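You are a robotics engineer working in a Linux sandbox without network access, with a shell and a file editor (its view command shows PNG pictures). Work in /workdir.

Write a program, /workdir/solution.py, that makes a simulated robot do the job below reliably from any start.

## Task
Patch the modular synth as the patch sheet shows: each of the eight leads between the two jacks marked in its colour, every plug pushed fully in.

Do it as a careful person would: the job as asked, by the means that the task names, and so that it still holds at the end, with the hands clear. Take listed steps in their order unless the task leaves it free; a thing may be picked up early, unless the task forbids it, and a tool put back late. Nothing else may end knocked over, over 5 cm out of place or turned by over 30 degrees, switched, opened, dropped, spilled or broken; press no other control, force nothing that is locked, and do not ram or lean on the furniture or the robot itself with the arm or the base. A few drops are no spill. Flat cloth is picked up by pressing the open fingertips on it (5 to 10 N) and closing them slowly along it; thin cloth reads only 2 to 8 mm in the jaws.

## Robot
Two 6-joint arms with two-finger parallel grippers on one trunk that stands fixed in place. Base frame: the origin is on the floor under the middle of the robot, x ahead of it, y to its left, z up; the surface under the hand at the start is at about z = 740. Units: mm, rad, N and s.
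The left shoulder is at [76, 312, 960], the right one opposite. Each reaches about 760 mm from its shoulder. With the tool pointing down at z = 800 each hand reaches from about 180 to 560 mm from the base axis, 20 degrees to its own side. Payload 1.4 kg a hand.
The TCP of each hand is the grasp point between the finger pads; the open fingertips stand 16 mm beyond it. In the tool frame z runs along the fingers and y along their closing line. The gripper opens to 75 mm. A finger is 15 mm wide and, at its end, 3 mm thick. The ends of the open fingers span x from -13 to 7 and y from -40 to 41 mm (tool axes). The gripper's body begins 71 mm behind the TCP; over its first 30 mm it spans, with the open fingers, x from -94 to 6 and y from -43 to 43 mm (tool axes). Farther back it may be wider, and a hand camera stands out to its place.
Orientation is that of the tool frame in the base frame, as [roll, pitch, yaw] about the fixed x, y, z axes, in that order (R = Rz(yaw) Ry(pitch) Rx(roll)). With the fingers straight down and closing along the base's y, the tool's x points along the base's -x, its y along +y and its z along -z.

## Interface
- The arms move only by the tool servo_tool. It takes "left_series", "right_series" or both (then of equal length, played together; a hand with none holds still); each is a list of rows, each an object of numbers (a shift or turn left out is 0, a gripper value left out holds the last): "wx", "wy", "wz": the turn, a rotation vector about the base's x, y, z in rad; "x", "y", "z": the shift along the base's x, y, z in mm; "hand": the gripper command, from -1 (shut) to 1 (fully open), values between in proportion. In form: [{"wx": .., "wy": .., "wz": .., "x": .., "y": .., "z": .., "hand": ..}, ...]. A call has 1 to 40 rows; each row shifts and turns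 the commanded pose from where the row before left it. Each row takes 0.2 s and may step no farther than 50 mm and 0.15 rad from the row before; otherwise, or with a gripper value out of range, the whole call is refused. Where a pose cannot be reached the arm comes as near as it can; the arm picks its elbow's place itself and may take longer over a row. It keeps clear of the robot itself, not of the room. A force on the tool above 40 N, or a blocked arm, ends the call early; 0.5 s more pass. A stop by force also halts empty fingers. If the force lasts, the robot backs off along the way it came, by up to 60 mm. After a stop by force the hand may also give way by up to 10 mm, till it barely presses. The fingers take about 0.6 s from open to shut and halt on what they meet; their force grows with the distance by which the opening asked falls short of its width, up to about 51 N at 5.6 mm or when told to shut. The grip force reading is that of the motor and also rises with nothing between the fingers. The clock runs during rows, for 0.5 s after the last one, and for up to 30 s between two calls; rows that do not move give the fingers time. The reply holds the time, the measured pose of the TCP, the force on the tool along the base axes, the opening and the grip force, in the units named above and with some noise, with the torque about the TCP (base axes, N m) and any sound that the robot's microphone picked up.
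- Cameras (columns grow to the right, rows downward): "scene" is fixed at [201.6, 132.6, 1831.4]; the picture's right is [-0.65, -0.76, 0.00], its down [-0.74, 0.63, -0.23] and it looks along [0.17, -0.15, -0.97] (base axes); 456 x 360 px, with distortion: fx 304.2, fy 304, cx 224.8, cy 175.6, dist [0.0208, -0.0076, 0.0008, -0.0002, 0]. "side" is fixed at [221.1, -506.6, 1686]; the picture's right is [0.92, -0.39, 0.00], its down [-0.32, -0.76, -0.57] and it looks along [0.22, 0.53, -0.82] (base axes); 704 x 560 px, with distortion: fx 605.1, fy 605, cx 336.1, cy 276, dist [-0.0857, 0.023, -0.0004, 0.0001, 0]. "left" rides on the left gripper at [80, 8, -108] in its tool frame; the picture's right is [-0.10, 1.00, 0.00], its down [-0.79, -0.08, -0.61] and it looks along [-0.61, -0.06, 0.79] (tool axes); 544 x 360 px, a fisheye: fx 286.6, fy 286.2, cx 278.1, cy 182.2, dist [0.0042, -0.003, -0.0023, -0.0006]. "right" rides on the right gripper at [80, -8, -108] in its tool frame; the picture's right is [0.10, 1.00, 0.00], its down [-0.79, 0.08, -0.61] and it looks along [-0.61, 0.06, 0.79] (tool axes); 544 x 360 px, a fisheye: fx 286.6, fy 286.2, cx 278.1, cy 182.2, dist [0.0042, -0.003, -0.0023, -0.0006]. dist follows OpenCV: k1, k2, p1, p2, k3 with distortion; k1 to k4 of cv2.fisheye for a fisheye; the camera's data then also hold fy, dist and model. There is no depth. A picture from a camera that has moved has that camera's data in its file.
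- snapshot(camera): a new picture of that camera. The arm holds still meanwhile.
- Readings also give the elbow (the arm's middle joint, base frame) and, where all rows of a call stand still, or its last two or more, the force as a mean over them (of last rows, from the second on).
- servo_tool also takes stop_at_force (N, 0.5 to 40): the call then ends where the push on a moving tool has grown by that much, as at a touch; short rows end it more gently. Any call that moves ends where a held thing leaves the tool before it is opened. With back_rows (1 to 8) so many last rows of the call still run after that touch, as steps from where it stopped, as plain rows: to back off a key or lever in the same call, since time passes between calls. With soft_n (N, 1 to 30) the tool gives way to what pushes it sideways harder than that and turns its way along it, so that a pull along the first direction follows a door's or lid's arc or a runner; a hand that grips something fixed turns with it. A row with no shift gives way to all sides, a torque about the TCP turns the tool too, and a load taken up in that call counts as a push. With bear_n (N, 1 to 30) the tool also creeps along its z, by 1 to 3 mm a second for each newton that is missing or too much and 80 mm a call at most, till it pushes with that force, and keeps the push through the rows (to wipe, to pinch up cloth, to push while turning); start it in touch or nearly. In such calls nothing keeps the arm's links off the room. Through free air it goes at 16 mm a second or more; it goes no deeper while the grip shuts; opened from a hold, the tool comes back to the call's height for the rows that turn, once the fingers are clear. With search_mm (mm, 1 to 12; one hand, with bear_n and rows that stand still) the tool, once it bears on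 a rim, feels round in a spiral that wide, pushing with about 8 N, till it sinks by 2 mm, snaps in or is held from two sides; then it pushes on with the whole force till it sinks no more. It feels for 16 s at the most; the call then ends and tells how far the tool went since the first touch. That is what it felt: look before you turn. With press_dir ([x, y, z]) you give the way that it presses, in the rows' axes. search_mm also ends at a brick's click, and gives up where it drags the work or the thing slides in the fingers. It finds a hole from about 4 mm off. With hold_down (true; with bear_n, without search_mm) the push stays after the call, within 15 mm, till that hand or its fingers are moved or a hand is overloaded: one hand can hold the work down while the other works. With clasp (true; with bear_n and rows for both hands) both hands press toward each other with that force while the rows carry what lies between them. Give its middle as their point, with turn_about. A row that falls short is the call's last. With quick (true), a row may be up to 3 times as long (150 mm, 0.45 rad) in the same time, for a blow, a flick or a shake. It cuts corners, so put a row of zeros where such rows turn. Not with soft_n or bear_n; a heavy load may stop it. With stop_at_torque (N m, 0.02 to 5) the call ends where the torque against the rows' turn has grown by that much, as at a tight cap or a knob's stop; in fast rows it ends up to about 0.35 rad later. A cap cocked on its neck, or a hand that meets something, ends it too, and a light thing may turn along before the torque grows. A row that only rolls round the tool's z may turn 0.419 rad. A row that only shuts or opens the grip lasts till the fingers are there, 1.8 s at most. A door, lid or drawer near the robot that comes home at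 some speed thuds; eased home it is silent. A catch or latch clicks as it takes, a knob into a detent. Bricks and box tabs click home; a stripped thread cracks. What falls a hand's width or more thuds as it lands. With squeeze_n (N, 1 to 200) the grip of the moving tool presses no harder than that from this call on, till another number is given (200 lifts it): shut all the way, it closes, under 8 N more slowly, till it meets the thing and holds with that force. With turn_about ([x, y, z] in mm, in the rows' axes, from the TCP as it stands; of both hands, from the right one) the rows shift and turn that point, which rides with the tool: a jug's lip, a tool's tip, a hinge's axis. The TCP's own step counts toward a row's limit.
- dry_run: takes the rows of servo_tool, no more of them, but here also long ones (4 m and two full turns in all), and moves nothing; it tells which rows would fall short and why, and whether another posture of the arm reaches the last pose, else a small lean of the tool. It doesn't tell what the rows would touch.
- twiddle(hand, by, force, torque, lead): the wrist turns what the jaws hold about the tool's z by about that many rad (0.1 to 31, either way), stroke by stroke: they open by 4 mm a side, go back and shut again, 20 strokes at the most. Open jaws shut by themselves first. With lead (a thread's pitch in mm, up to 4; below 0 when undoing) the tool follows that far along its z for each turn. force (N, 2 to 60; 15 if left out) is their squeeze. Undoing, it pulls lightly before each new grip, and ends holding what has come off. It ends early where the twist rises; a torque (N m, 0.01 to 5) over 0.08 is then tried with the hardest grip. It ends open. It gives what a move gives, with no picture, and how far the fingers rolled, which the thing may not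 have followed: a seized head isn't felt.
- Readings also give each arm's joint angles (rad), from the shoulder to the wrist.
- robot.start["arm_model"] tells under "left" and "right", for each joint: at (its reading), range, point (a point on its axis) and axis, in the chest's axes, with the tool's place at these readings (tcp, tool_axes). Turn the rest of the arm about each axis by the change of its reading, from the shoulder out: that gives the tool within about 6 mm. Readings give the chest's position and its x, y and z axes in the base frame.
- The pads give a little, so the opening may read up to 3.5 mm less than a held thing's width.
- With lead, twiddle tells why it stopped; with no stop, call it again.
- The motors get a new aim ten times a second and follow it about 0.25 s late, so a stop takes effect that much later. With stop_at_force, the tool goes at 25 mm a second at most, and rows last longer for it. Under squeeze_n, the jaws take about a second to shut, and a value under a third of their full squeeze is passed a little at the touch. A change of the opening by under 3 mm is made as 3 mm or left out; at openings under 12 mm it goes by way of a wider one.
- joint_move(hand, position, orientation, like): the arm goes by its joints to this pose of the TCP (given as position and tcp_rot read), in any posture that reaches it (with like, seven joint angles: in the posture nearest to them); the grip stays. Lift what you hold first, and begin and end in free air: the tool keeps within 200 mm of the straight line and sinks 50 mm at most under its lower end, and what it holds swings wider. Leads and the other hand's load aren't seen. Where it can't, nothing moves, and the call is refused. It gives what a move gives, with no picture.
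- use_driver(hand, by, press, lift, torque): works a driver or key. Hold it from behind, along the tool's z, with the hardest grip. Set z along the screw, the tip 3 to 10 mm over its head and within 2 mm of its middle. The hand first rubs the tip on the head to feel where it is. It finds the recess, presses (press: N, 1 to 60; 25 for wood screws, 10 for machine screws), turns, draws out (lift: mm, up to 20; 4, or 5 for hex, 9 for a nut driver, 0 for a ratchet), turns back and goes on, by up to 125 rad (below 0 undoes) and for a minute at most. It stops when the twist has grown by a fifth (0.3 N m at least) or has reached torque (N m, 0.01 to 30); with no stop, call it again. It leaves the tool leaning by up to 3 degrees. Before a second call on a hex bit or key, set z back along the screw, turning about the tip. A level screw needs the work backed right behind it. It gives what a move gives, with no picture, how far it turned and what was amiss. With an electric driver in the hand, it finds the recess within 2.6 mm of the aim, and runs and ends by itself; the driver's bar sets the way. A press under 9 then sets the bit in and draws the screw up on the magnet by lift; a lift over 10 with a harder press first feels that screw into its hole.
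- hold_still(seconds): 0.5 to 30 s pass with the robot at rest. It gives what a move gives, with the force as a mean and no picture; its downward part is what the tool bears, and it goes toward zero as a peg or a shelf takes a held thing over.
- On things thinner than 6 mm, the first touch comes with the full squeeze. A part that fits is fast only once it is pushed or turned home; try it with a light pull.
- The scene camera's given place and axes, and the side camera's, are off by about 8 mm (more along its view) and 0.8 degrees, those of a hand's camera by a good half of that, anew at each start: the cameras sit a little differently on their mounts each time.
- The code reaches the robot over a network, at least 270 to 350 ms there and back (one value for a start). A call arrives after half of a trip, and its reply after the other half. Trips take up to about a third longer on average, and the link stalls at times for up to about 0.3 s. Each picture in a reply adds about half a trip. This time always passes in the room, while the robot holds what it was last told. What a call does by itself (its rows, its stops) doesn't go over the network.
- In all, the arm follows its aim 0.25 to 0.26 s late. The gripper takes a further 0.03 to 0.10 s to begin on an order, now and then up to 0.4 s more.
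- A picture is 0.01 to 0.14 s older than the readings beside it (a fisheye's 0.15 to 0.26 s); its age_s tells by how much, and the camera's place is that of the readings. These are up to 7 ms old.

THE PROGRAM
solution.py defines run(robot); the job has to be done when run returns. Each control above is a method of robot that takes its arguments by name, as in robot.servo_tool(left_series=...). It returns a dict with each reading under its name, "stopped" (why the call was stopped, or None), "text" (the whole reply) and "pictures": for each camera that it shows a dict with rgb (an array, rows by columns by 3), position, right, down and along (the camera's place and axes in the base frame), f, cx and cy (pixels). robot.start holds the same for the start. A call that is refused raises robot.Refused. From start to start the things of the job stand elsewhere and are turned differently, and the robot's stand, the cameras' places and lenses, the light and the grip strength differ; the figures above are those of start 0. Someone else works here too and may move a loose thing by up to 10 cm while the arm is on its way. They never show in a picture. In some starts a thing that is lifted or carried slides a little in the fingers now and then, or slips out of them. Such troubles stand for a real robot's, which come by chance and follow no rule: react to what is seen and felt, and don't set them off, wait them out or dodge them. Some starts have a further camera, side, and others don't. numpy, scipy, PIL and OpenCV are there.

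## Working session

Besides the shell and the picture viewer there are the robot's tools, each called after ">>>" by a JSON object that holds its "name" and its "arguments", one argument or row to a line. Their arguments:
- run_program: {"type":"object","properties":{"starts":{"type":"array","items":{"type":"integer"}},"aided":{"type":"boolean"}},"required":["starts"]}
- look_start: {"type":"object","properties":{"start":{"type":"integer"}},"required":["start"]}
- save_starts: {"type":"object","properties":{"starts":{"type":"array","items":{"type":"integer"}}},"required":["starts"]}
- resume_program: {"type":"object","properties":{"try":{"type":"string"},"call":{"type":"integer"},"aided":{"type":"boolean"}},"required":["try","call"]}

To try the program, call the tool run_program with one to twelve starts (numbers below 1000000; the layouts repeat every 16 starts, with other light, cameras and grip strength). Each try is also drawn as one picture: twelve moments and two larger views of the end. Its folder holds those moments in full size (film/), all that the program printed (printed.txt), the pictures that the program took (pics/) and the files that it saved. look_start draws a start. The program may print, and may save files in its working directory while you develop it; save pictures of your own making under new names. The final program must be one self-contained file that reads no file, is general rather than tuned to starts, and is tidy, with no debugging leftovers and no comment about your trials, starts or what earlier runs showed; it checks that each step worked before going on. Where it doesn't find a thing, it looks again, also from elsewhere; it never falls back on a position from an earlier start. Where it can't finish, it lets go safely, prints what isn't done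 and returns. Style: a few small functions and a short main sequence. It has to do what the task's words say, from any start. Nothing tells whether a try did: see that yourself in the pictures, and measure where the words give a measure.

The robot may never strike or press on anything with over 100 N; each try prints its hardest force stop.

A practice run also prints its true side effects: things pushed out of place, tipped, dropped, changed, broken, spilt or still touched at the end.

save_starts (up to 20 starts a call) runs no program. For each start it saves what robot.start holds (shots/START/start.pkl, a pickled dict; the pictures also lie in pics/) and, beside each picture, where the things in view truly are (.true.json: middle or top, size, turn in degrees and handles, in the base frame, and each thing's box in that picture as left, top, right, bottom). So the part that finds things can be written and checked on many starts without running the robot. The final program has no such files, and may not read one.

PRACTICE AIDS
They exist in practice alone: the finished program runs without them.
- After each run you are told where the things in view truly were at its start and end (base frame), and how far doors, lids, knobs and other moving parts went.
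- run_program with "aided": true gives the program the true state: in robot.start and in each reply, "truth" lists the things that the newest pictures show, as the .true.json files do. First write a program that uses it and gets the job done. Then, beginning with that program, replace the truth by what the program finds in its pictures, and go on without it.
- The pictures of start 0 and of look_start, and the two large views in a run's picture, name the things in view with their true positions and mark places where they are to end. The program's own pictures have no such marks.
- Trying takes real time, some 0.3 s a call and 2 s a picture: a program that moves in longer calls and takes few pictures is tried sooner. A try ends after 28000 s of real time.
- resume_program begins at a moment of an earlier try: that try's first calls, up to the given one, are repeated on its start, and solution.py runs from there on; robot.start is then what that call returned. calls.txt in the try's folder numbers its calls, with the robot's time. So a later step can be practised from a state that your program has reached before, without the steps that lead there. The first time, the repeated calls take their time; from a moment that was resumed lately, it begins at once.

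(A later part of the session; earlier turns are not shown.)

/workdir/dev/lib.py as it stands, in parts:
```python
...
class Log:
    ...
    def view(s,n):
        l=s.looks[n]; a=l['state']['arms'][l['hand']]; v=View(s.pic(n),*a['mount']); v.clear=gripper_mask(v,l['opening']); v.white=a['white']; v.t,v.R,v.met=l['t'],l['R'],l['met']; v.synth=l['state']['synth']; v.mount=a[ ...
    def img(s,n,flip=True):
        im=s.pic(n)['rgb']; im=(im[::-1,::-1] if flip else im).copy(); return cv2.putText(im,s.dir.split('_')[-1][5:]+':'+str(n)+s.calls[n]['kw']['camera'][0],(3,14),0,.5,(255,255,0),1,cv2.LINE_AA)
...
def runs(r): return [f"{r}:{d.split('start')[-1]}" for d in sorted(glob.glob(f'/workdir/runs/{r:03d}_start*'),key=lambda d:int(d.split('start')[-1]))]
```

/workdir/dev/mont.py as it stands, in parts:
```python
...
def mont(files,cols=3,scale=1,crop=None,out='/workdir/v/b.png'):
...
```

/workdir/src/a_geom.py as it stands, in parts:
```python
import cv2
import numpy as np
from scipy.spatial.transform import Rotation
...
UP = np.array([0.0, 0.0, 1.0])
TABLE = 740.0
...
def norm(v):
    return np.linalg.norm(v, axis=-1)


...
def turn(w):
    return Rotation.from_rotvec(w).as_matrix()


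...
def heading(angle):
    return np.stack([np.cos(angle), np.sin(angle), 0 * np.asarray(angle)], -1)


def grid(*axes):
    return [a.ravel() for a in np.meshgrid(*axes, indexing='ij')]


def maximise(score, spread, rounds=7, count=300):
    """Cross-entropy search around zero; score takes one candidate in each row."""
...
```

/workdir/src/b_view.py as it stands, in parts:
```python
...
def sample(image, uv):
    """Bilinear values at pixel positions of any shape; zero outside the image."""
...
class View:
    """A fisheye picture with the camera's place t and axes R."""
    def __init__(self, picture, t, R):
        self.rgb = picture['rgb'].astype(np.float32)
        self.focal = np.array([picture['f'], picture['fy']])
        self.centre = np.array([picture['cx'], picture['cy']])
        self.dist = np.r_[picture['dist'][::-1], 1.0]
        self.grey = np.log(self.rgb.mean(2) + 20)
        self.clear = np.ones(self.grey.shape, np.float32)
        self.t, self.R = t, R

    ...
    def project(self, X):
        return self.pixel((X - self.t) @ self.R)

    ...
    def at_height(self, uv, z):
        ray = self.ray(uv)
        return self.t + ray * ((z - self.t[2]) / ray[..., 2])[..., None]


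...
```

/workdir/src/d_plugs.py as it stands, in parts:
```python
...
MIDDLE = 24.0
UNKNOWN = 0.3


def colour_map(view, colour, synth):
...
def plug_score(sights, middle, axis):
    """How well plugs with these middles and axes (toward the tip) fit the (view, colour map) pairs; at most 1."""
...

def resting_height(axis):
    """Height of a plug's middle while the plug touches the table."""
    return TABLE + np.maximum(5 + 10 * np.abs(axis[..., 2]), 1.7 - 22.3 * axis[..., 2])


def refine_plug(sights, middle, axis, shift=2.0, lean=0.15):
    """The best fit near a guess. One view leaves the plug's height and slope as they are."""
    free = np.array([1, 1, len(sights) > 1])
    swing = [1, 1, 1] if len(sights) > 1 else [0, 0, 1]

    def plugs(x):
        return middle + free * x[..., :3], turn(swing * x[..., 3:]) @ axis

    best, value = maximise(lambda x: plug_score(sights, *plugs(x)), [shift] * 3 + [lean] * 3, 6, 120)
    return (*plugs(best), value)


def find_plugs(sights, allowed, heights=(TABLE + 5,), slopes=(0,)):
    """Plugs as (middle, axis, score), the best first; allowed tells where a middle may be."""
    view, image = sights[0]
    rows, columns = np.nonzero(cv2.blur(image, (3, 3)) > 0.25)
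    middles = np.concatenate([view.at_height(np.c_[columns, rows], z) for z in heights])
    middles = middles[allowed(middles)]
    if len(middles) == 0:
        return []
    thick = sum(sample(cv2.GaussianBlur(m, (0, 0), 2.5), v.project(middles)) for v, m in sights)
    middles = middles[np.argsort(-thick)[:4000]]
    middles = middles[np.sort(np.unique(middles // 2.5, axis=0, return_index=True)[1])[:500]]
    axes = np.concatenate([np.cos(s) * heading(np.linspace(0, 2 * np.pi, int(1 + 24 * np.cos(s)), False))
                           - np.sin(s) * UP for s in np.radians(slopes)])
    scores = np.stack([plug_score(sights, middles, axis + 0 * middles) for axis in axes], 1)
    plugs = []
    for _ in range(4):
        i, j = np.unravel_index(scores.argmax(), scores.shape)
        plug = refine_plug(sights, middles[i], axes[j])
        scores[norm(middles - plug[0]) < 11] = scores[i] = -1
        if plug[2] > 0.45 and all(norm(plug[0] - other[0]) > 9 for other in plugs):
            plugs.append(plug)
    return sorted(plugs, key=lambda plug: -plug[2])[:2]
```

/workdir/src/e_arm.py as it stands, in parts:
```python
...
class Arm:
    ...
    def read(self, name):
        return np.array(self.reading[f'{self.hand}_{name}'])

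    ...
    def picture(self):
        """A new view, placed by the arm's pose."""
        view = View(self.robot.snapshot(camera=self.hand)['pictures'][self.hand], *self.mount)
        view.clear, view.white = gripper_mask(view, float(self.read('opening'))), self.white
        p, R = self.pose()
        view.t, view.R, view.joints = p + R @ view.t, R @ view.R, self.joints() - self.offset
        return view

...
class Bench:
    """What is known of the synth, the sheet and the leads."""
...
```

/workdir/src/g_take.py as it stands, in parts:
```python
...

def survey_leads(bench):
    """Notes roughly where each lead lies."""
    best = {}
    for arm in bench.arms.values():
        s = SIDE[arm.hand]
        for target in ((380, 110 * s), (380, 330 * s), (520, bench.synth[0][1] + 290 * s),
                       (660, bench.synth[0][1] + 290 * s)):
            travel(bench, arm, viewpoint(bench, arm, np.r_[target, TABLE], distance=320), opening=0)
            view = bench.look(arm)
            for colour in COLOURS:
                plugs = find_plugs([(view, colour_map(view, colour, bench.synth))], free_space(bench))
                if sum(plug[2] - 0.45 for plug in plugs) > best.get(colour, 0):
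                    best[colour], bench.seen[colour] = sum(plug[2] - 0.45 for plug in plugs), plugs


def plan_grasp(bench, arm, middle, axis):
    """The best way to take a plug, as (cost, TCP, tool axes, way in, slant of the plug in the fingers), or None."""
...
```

```bash
cd /workdir/dev; ls ../runs/017_start3 ../runs/017_start3/film; cat > t24.py <<'E'
from lib import *
fs=[]
for r,ns in (('17:0',(38,46,49,52)),('17:3',(39,47,50,53))):
    L=Log(r)
    for n in ns:
        n=min(L.snaps,key=lambda m:abs(m-n)); fs.append(L.img(n,True))
mont(fs,4,.75)
E
python t24.py
```

```text
../runs/017_start3:
calls.txt
film
film.png
log.pk
notes.txt
pics
printed.txt
solution.py

../runs/017_start3/film:
00_0s.png
01_7s.png
02_22s.png
03_28s.png
04_41s.png
05_48s.png
06_62s.png
07_67s.png
08_80s.png
09_86s.png
10_99s.png
11_104s.png
```

View /workdir/v/b.png

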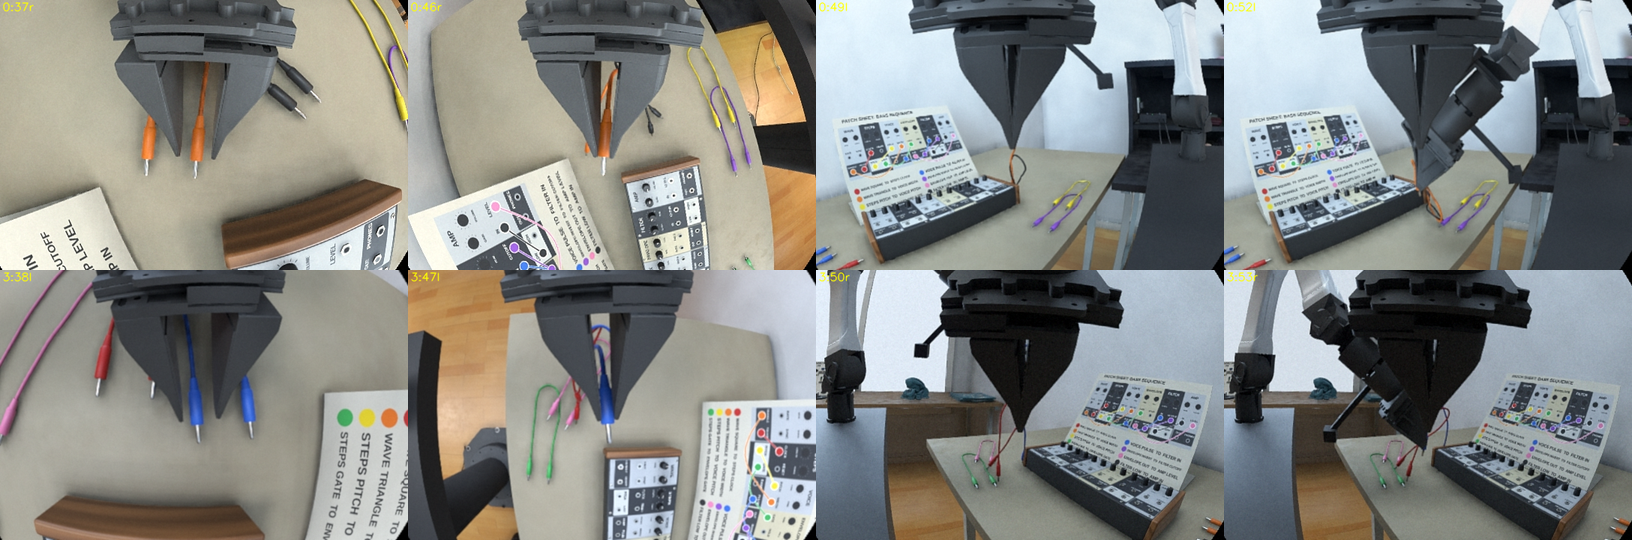

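```bash
cd /workdir/dev; python -c "
from mont import *
from PIL import Image
print(Image.open('../runs/017_start3/film/07_67s.png').size)
import glob
mont([f for s in (3,0) for f in sorted(glob.glob(f'../runs/017_start{s}/film/*'))[7:11]],4,.7)"
```

```text
(640, 400)
```

View /workdir/v/b.png

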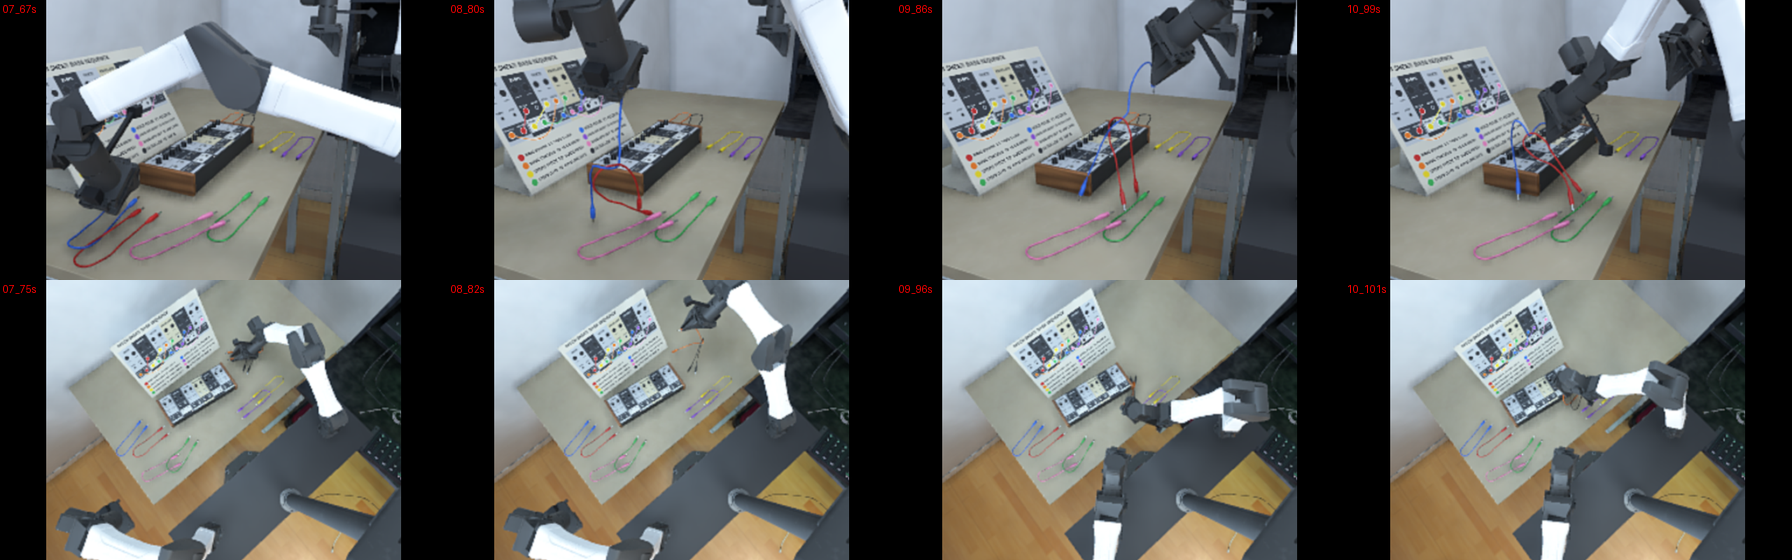

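```bash
cd /workdir/dev; cat > t24.py <<'E'
from lib import *
fs=[]
for r in runs(17):
    L=Log(r); ns=[n for n in L.looks if L.looks[n]['caller']=='survey_leads']
    for side,idx in ((1,(1,2,3)),(-1,(5,6,7))):
        S=2.0; xs=np.arange(760,260,-1/S*1.0); ys=np.arange(330,-50,-1/S)
        v0=L.view(ns[0]); yc=v0.synth[0][1]
        Y=(yc+side*170)+side*ys if side>0 else (yc-170)-ys[::-1]
        X=np.stack(np.meshgrid(xs,Y,indexing='ij')+(np.full((len(xs),len(ys)),742.),),-1) if isinstance(np.meshgrid(xs,Y),tuple) else np.stack(np.meshgrid(xs,Y,indexing='ij')+[np.full((len(xs),len(ys)),742.)],-1)
        best=np.zeros(X.shape[:2]); im=np.zeros(X.shape)
        for i in idx:
            v=L.view(ns[i]); uv=v.project(X); w=sample(v.clear,uv)*1e5/norm(X-v.t)**2*(1+.3*(i==idx[1]))
            m=w>best; im[m]=sample(v.rgb,uv)[m]; best=np.maximum(best,w)
        im=cv2.resize(im.astype(np.uint8),None,fx=.5,fy=.5,interpolation=cv2.INTER_AREA)
        fs.append(cv2.putText(im,r,(3,14),0,.5,(255,255,0)))
mont(fs[:8],4,1); mont(fs[8:],4,1,out='/workdir/v/c.png')
E
python t24.py
```

```text
(no output)
```

View /workdir/v/b.png

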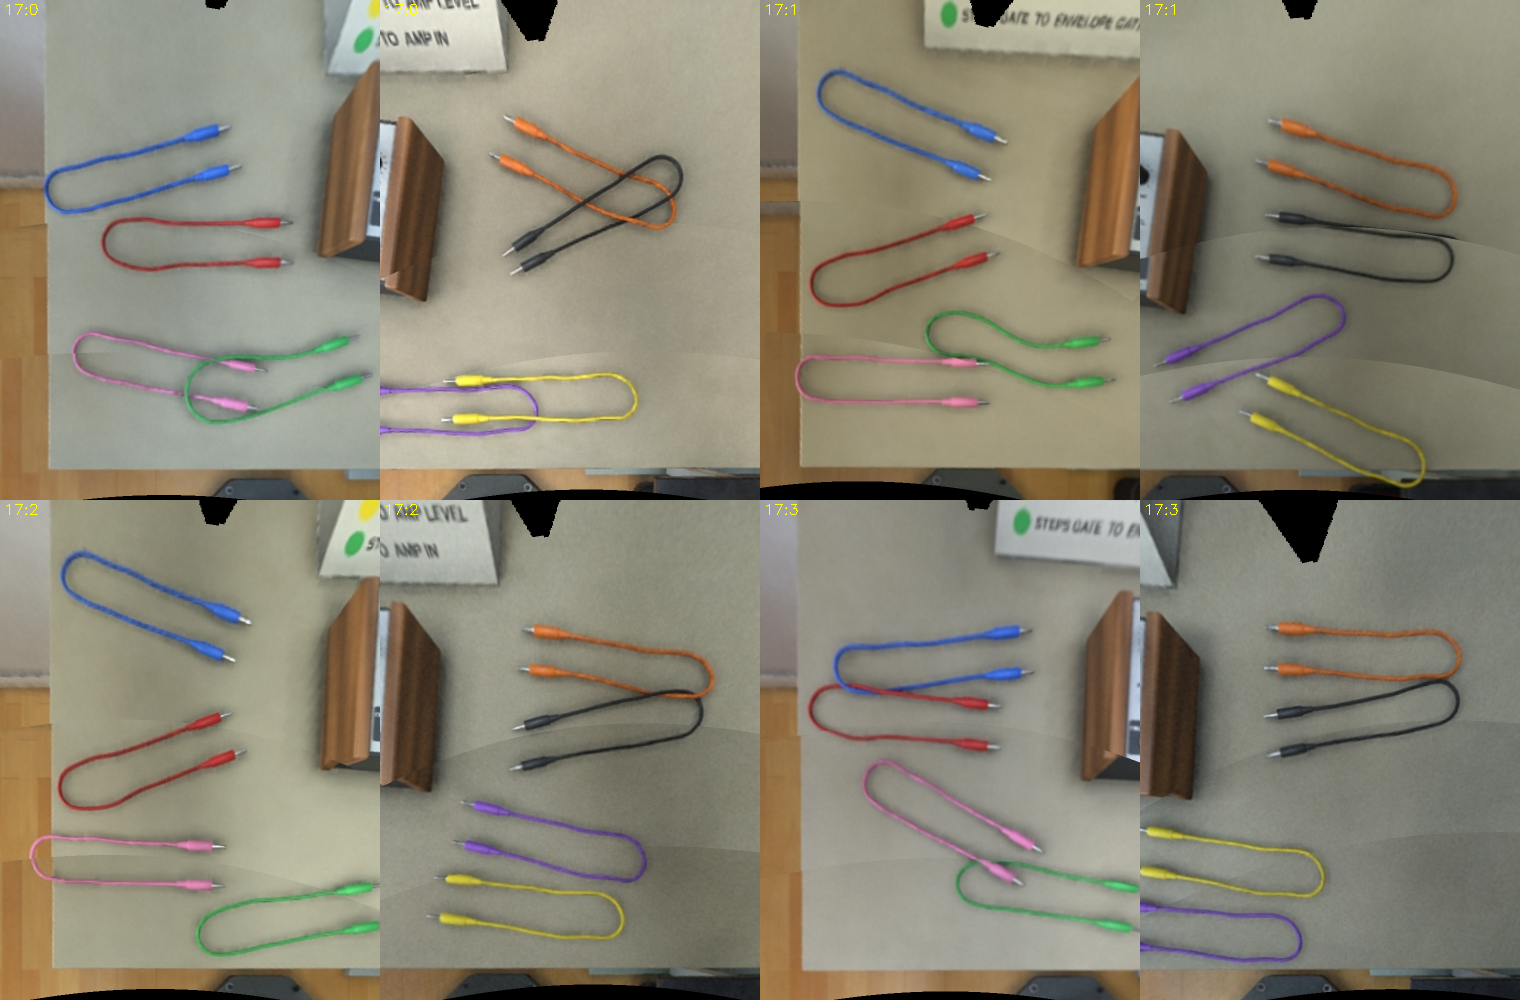

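View /workdir/v/c.png

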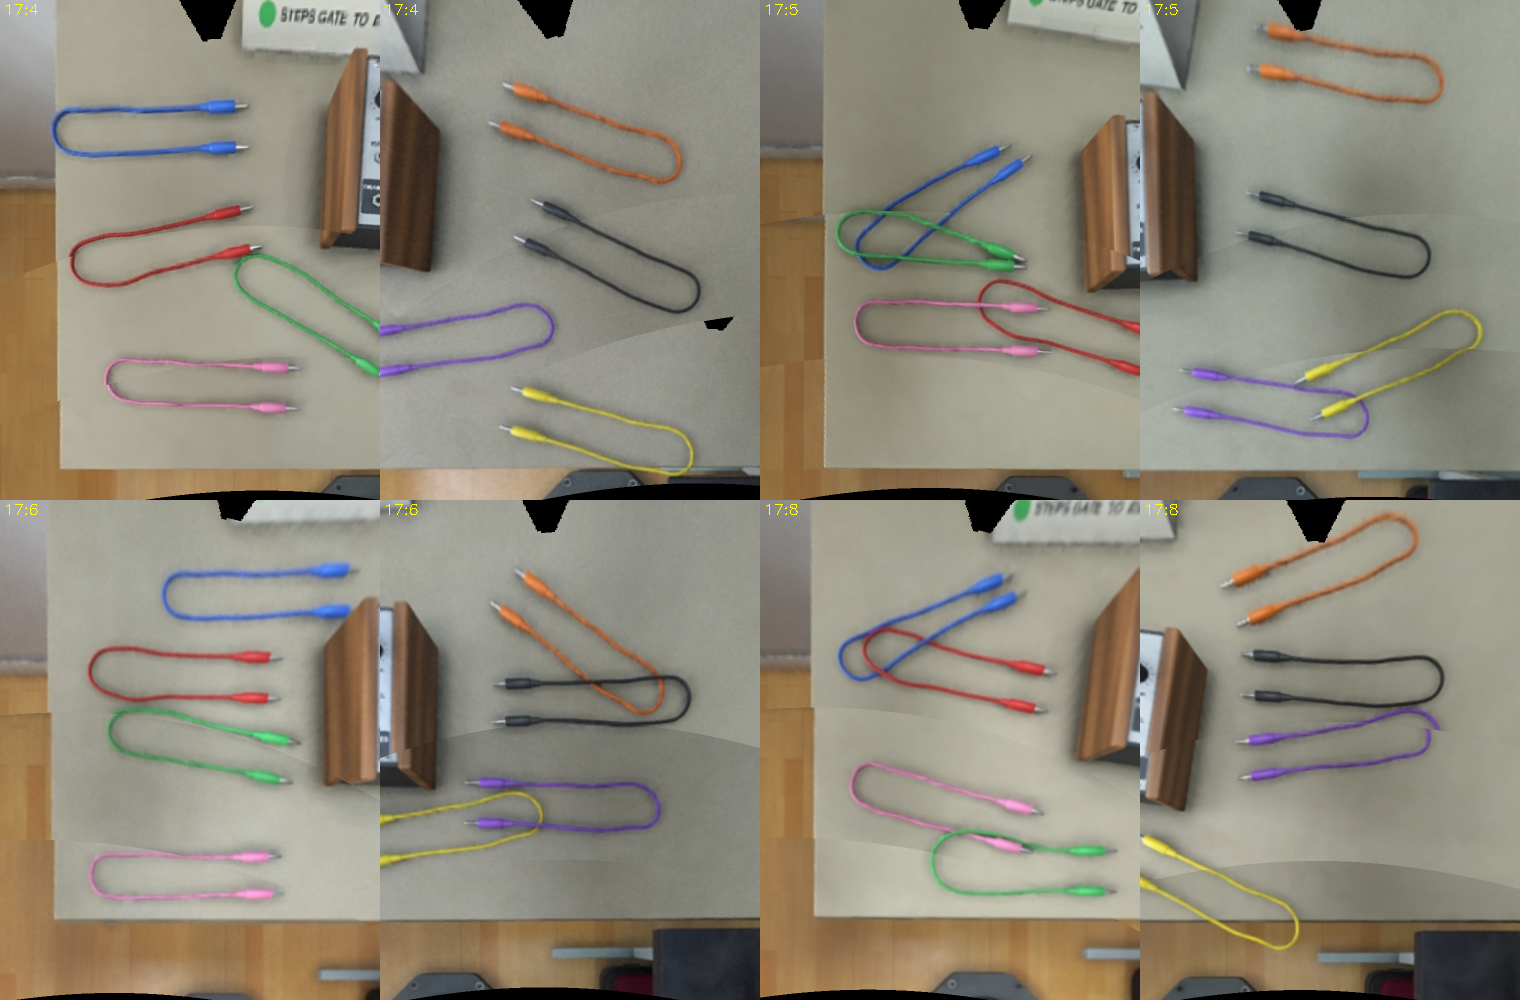

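```bash
cd /workdir/dev; for r in 013 014; do echo "## $r"; cut -c1-170 ../runs/${r}_start0/printed.txt | head -22; done; cat > t25.py <<'E'
from lib import *
import time
exec(open('/workdir/src/g_take.py').read())
L=Log('17:0'); st=[r for r in L.recs if r[0]=='state'][0][2]
class Rb: start=L.start
b=Bench(Rb); b.synth,b.sheet=st['synth'],st['sheet']; print(b.synth[0])
t=time.time()
for slope in (0,25,45,65,85):
  for x,y in ((390,100),(390,0),(390,-100)):
    out=''
    for h in range(0,360,10):
        ax=np.cos(np.radians(slope))*heading(np.radians(h))-np.sin(np.radians(slope))*UP
        g=plan_grasp(b,b.arms['left'],np.array([x,y,resting_height(ax)]),ax); out+='.' if not g else str(min(9,int(g[0])))
        if h%90==80: out+=' '
    print(slope,x,y,out)
print(time.time()-t)
E
python t25.py
```

```text
## 013
 1 t 79.9 [501.0, 128.1, 799.9] F [3.9, -0.4, 15.3] open 8.5 50.9 32.3
: [-0.1, -0.34, -0.01]
left_opening: 8.5
left_grip_force: 50.9
left_joint angles: [0.454, 0.583, 0.0, 2.234, -0.654, 1.852, 0.164]
left_elbow: [207.9, 227.2, 1180.0]
right_position: [573.6, 34.8, 837.3]
right_tcp_rot: [3.14, 0.661, -2.702]
right_force: [0.7, -0.2, 0.6]
right_mean force: [0.22, 0.2, 0.15]
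right_moment: [-0.01, 0.03, 0.01]
right_opening: 75.0
right_grip_force: 0.0
right_joint angles: [0.595, 1.066, 0.0, 0.878, 0.541, 1.663, 0.122]
right_elbow: [267.9, -159.0, 1087.8]
chest position: [-0.1, -0.1, 960.1]
chest axes: [[1.0, 0.0, 0.0002], [0.0, 1.0, 0.0001], [-0.0002, -0.0001, 1.0]]
1 tip [-0.9  0.1 -3. ] rot [ 0.   0.1 -0.1] F [6.8, -2.6, 15.2] [] ['heard: snap']    [([520.0, 124.0, 803.0], 2, 166.0), ([553.0, 185.0, 761.0], 27, -174.0)]
2 tip [-2.6  0.2 -7.6] rot [ 0.3  0.6 -0.1] F [4.6, -0.9, 19.9] [] []    [([520.0, 124.0, 803.0], 2, 167.0), ([554.0, 185.0, 761.0], 27, -174.0)]
3 tip [-2.6  2.4 -9.7] rot [0.6 0.8 0.2] F [1.2, -0.8, 24.9] [] []    [([520.0, 124.0, 803.0], 2, 167.0), ([554.0, 185.0, 761.0], 27, -174.0)]
4 tip [ -2.6   2.4 -11. ] rot [0.7 0.9 0.2] F [-4.3, 1.2, 30.0] [] []    [([520.0, 124.0, 803.0], 2, 166.0), ([554.0, 185.0, 761.0], 27, -175.0)]
5 tip [ 8.4 -1.3  3.6] rot [-0.8 -2.5  0.9] F [-2.6, 0.7, 6.1] [] []    [([520.0, 124.0, 803.0], 2, 166.0), ([554.0, 185.0, 761.0], 27, -175.0)]
## 014
 1 t 83.6 [500.1, 128.0, 796.7] F [6.8, -1.4, 16.3] open 8.5 50.9 7.7
relaxed 2 t 85.1 [506.8, 125.9, 806.2] F [6.6, -2.3, -6.5] open 8.5 51.0 9.7
    [([520.0, 124.0, 803.0], 2, 166.0), ([553.0, 185.0, 761.0], 27, -174.0)]
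open 4 t 86.9 [503.8, 128.6, 803.7] F [0.4, -0.3, -0.1] open 20.5 0.1 12.1
    [([520.0, 124.0, 803.0], 1, 166.0), ([553.0, 185.0, 761.0], 27, -174.0)]
    [([520.0, 124.0, 803.0], 1, 166.0), ([553.0, 185.0, 761.0], 27, -174.0)]
    [([520.0, 124.0, 803.0], 1, 166.0), ([553.0, 185.0, 761.0], 27, -174.0)]
[{'name': 'red synth lead', 'centre': [581.0, 139.0, 856.0], 'corners': [[623.0, 115.0, 881.0], [624.0, 139.0, 896.0], [559.0, 176.0, 782.0], [519.0, 124.0, 827.0]], 'top
[548.64  -3.73 792.5 ]
0 390 100 ..0000000 012...... .....4000 04....... 
0 390 0 .00000013 4........ ......300 ......... 
0 390 -100 .00024... ......... .......2. ......... 
25 390 100 310000000 000000000 000000000 001...... 
25 390 0 000000000 000000000 000000000 01......2 
25 390 -100 000000000 11.....11 000000000 13.....20 
45 390 100 000000000 000000000 000000000 0000....2 
45 390 0 000000000 000000000 000000000 0002...10 
45 390 -100 000000000 000000000 000000000 000....20 
65 390 100 000000000 000000000 000000000 00002...2 
65 390 0 000000000 000000000 000000000 0002....0 
65 390 -100 000000000 000000000 000000000 000.....1 
85 390 100 100000000 000000000 000000000 000112321 
85 390 0 000000000 000000000 000000000 001123211 
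85 390 -100 000000000 000000000 000000000 00122.221 
13.084283590316772
```

```bash
cd /workdir/dev; cat > t24.py <<'E'
from lib import *
fs=[]
for r in ('17:0','17:2','17:3','17:6'):
    L=Log(r); h=[x for x in L.recs if x[0]=='held'][0]; hand=h[2]['hand']; a=h[2]['slant']
    ns=[n for n in L.looks if n>h[1] and L.looks[n]['hand']==hand]; ns=[ns[1]]+ns[-6:]
    ax=np.array([np.sin(a),0,np.cos(a)]); tip=np.array([-2,0,11.7])+26*ax
    s,y=np.meshgrid(np.arange(-6,26,.125),np.arange(-12,12,.125),indexing='ij'); X=tip-s[...,None]*ax+y[...,None]*[0,1,0]
    ims=[]
    for n in ns:
        v=L.view(n); v.t,v.R=v.mount; ims.append(sample(v.rgb,v.project(X)))
    ims.append(np.max(ims[1:],0))
    for im in ims:
        im=(255*(im/255)**.7).astype(np.uint8); im[48,:8]=im[160,:8]=im[:8,96]=(255,0,0); fs.append(im)
mont(fs,8,1)
E
python t24.py
```

```text
(no output)
```

View /workdir/v/b.png

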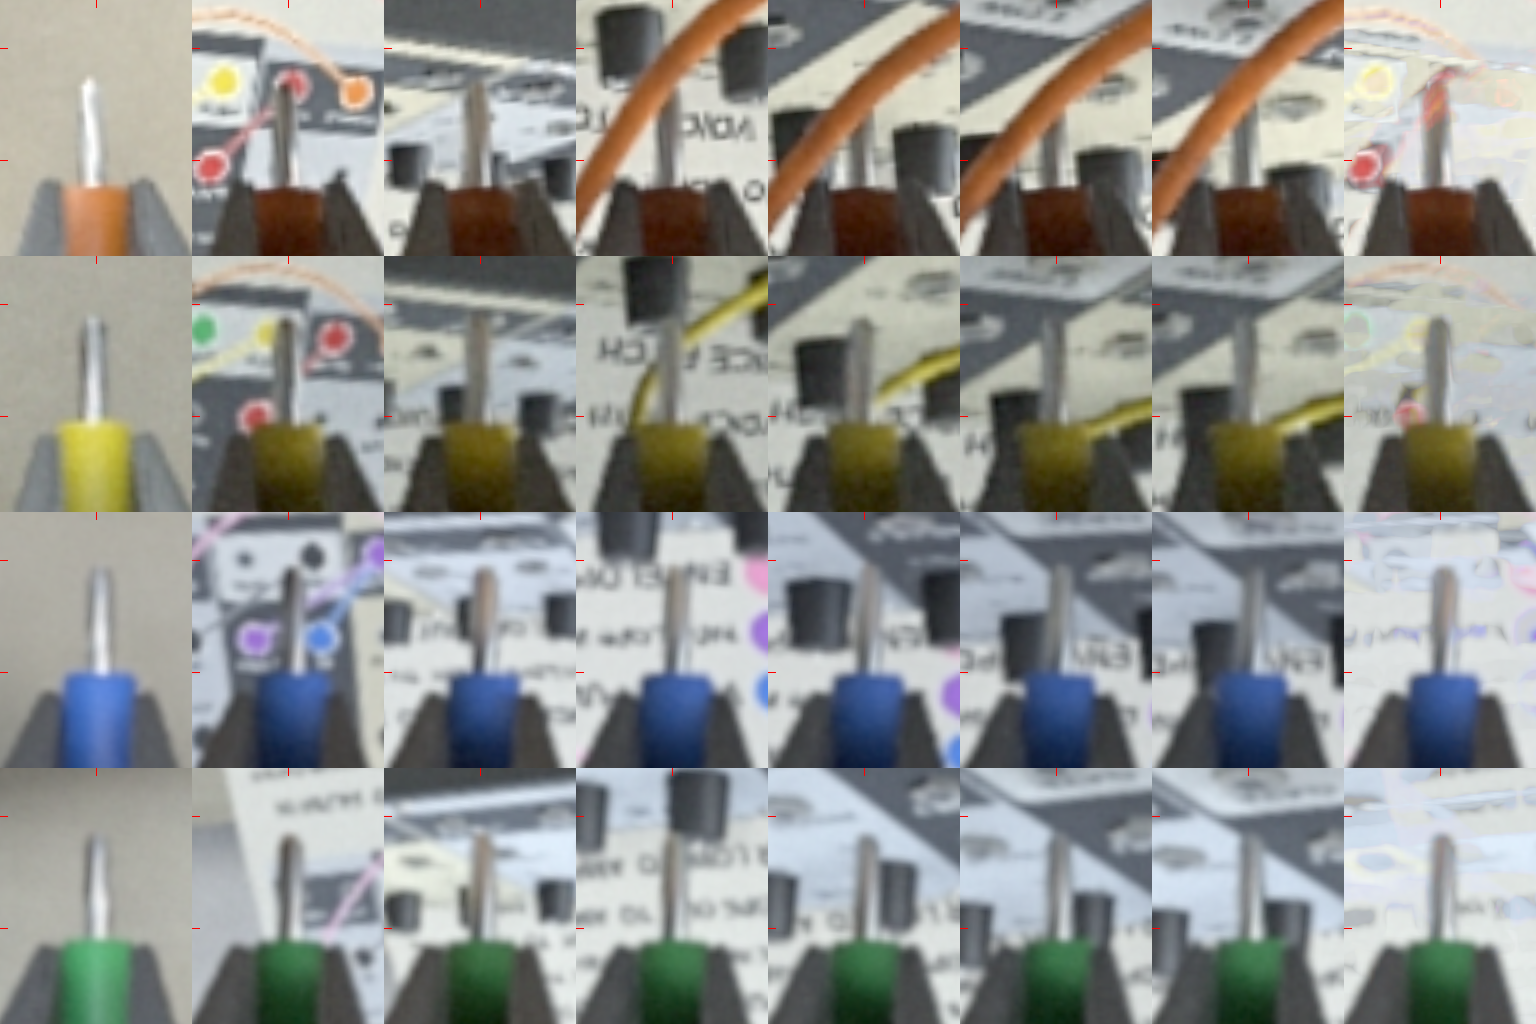

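```bash
cd /workdir; python - <<'E'
import re
def sub(f,a,b):
    s=open(f).read(); assert a in s,(f,a); open(f,'w').write(s.replace(a,b,1))
sub('src/a_geom.py','import cv2\n','from collections import namedtuple\n\nimport cv2\n')
s=open('src/d_plugs.py').read()
s=s[:s.index('def resting_height')]+'''def refine_plug(sights, middle, axis, shift=2.0, lean=0.15):
    """The best fit near a guess. One view leaves the plug's height and slope as they are."""
    free = np.array([1, 1, len(sights) > 1])
    swing = [1, 1, 1] if len(sights) > 1 else [0, 0, 1]

    def plugs(x):
        return middle + free * x[..., :3], turn(swing * x[..., 3:]) @ axis

    best, value = maximise(lambda x: plug_score(sights, *plugs(x)), [shift] * 3 + [lean] * 3, 8, 150)
    return Plug(*plugs(best), value)


def find_plugs(sights, allowed, heights=(TABLE + 5,), slopes=(0,)):
    """The plugs that these sights show, the best first; allowed tells where a middle may be."""
    view, image = sights[0]
    rows, columns = np.nonzero(cv2.blur(image, (3, 3)) > 0.25)
    middles = np.concatenate([view.at_height(np.c_[columns, rows], z) for z in heights])
    middles = middles[allowed(middles)]
    if len(middles) == 0:
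        return []
    thick = sum(sample(cv2.GaussianBlur(m, (0, 0), 2.5), v.project(middles)) for v, m in sights)
    middles = middles[np.argsort(-thick)[:6000]]
    middles = middles[np.sort(np.unique(middles // 2.5, axis=0, return_index=True)[1])[:600]]
    axes = np.concatenate([np.cos(s) * heading(np.linspace(0, 2 * np.pi, int(1 + 24 * np.cos(s)), False))
                           - np.sin(s) * UP for s in np.radians(slopes)])
    scores = np.stack([plug_score(sights, middles, axis + 0 * middles) for axis in axes], 1)
    fits, plugs = [], []
    for _ in range(5):
        i, j = np.unravel_index(scores.argmax(), scores.shape)
        fits.append(refine_plug(sights, middles[i], axes[j]))
        scores[norm(middles - fits[-1].middle) < 8] = scores[i] = -1
    for fit in sorted(fits, key=lambda plug: -plug.score):
        pixels = [view.project(plug.middle + np.outer(np.arange(-22, 15, 4), plug.axis)) for plug in plugs]
        apart = 7 * view.focal[0] / norm(fit.middle - view.t)
        if fit.score > 0.5 and all(norm(line - view.project(fit.middle)).min() > apart for line in pixels):
            plugs.append(fit)
    return plugs[:2]


def held_tip(views, mount, tip, axis):
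    """The tip of a held plug in tool axes, from the dark outline that all these views share; and its contrast."""
    camera = View(views[0].picture, *mount)
    image = np.log(np.max([view.rgb.min(2) for view in views], axis=0) + 20)
    outline = [(13.3, y, -1, 0) for y in (-3.6, -3, -2.4, 2.4, 3, 3.6)] + [(0, 0, -1, 0)] * 2
    outline += [(s, k * 1.7, 0, k) for s in (3, 6, 9, 12) for k in (-1, 1)] + [(14.3, k * 4.4, 0, k) for k in (-1, 1)]
    X, outward = np.moveaxis(np.reshape(outline, (-1, 2, 2)) @ [-axis, [0, 1, 0]], 1, 0)
    along, aside = grid(np.arange(-9, 9, 0.1), np.arange(-1.5, 1.5, 0.1))
    tips = tip * [1, 0, 1] + np.outer(along, axis) + np.outer(aside, [0, 1, 0])
    contrast = sum(k * sample(image, camera.project(tips[:, None] + X + k * d * outward))
                   for k in (1, -1) for d in (0.3, 0.7)).mean(1) / 2
    return tips[contrast.argmax()], contrast.max()
'''
s=s.replace("UNKNOWN = 0.3\n","UNKNOWN = 0.3\nPlug = namedtuple('Plug', 'middle axis score')\n")
open('src/d_plugs.py','w').write(s)
sub('src/b_view.py',"self.rgb = picture['rgb'].astype(np.float32)","self.picture, self.rgb = picture, picture['rgb'].astype(np.float32)")
E
cd dev; cat > t24.py <<'E'
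from lib import *
for r in ('17:0','17:2','17:3','17:6'):
    L=Log(r); h=[x for x in L.recs if x[0]=='held'][0]; hand=h[2]['hand']; a=h[2]['slant']
    ns=[n for n in L.looks if n>h[1] and L.looks[n]['hand']==hand]; ns=ns[-6:]
    ax=np.array([np.sin(a),0,np.cos(a)]); tip=np.array([-2,0,11.7])+26*ax
    V=[L.view(n) for n in ns]
    for idx in ((0,1,2),(1,2,3),(2,3,4),(3,4,5),(0,1,2,3,4,5)):
        t,c=held_tip([V[i] for i in idx],V[0].mount,tip,ax); print(r,idx,round((t-tip)@ax,2),round(t[1],2),round(c,2))
E
python t24.py
```

```text
17:0 (0, 1, 2) -4.4 -0.6 0.7
17:0 (1, 2, 3) -4.4 -0.4 0.66
17:0 (2, 3, 4) -4.3 -0.6 0.68
17:0 (3, 4, 5) -4.3 -0.6 0.68
17:0 (0, 1, 2, 3, 4, 5) -4.4 -0.4 0.71
17:2 (0, 1, 2) -1.8 -0.6 0.46
17:2 (1, 2, 3) -1.7 -0.3 0.49
17:2 (2, 3, 4) -1.7 -0.4 0.5
17:2 (3, 4, 5) -1.7 -0.5 0.46
17:2 (0, 1, 2, 3, 4, 5) -1.7 -0.5 0.48
17:3 (0, 1, 2) -1.2 0.6 0.61
17:3 (1, 2, 3) -1.2 0.6 0.6
17:3 (2, 3, 4) -1.2 0.6 0.59
17:3 (3, 4, 5) -1.2 0.6 0.47
17:3 (0, 1, 2, 3, 4, 5) -1.2 0.6 0.6
17:6 (0, 1, 2) -2.6 0.4 0.52
17:6 (1, 2, 3) -2.6 0.4 0.51
17:6 (2, 3, 4) -2.6 0.4 0.5
17:6 (3, 4, 5) -2.6 0.6 0.4
17:6 (0, 1, 2, 3, 4, 5) -2.5 0.4 0.5
```

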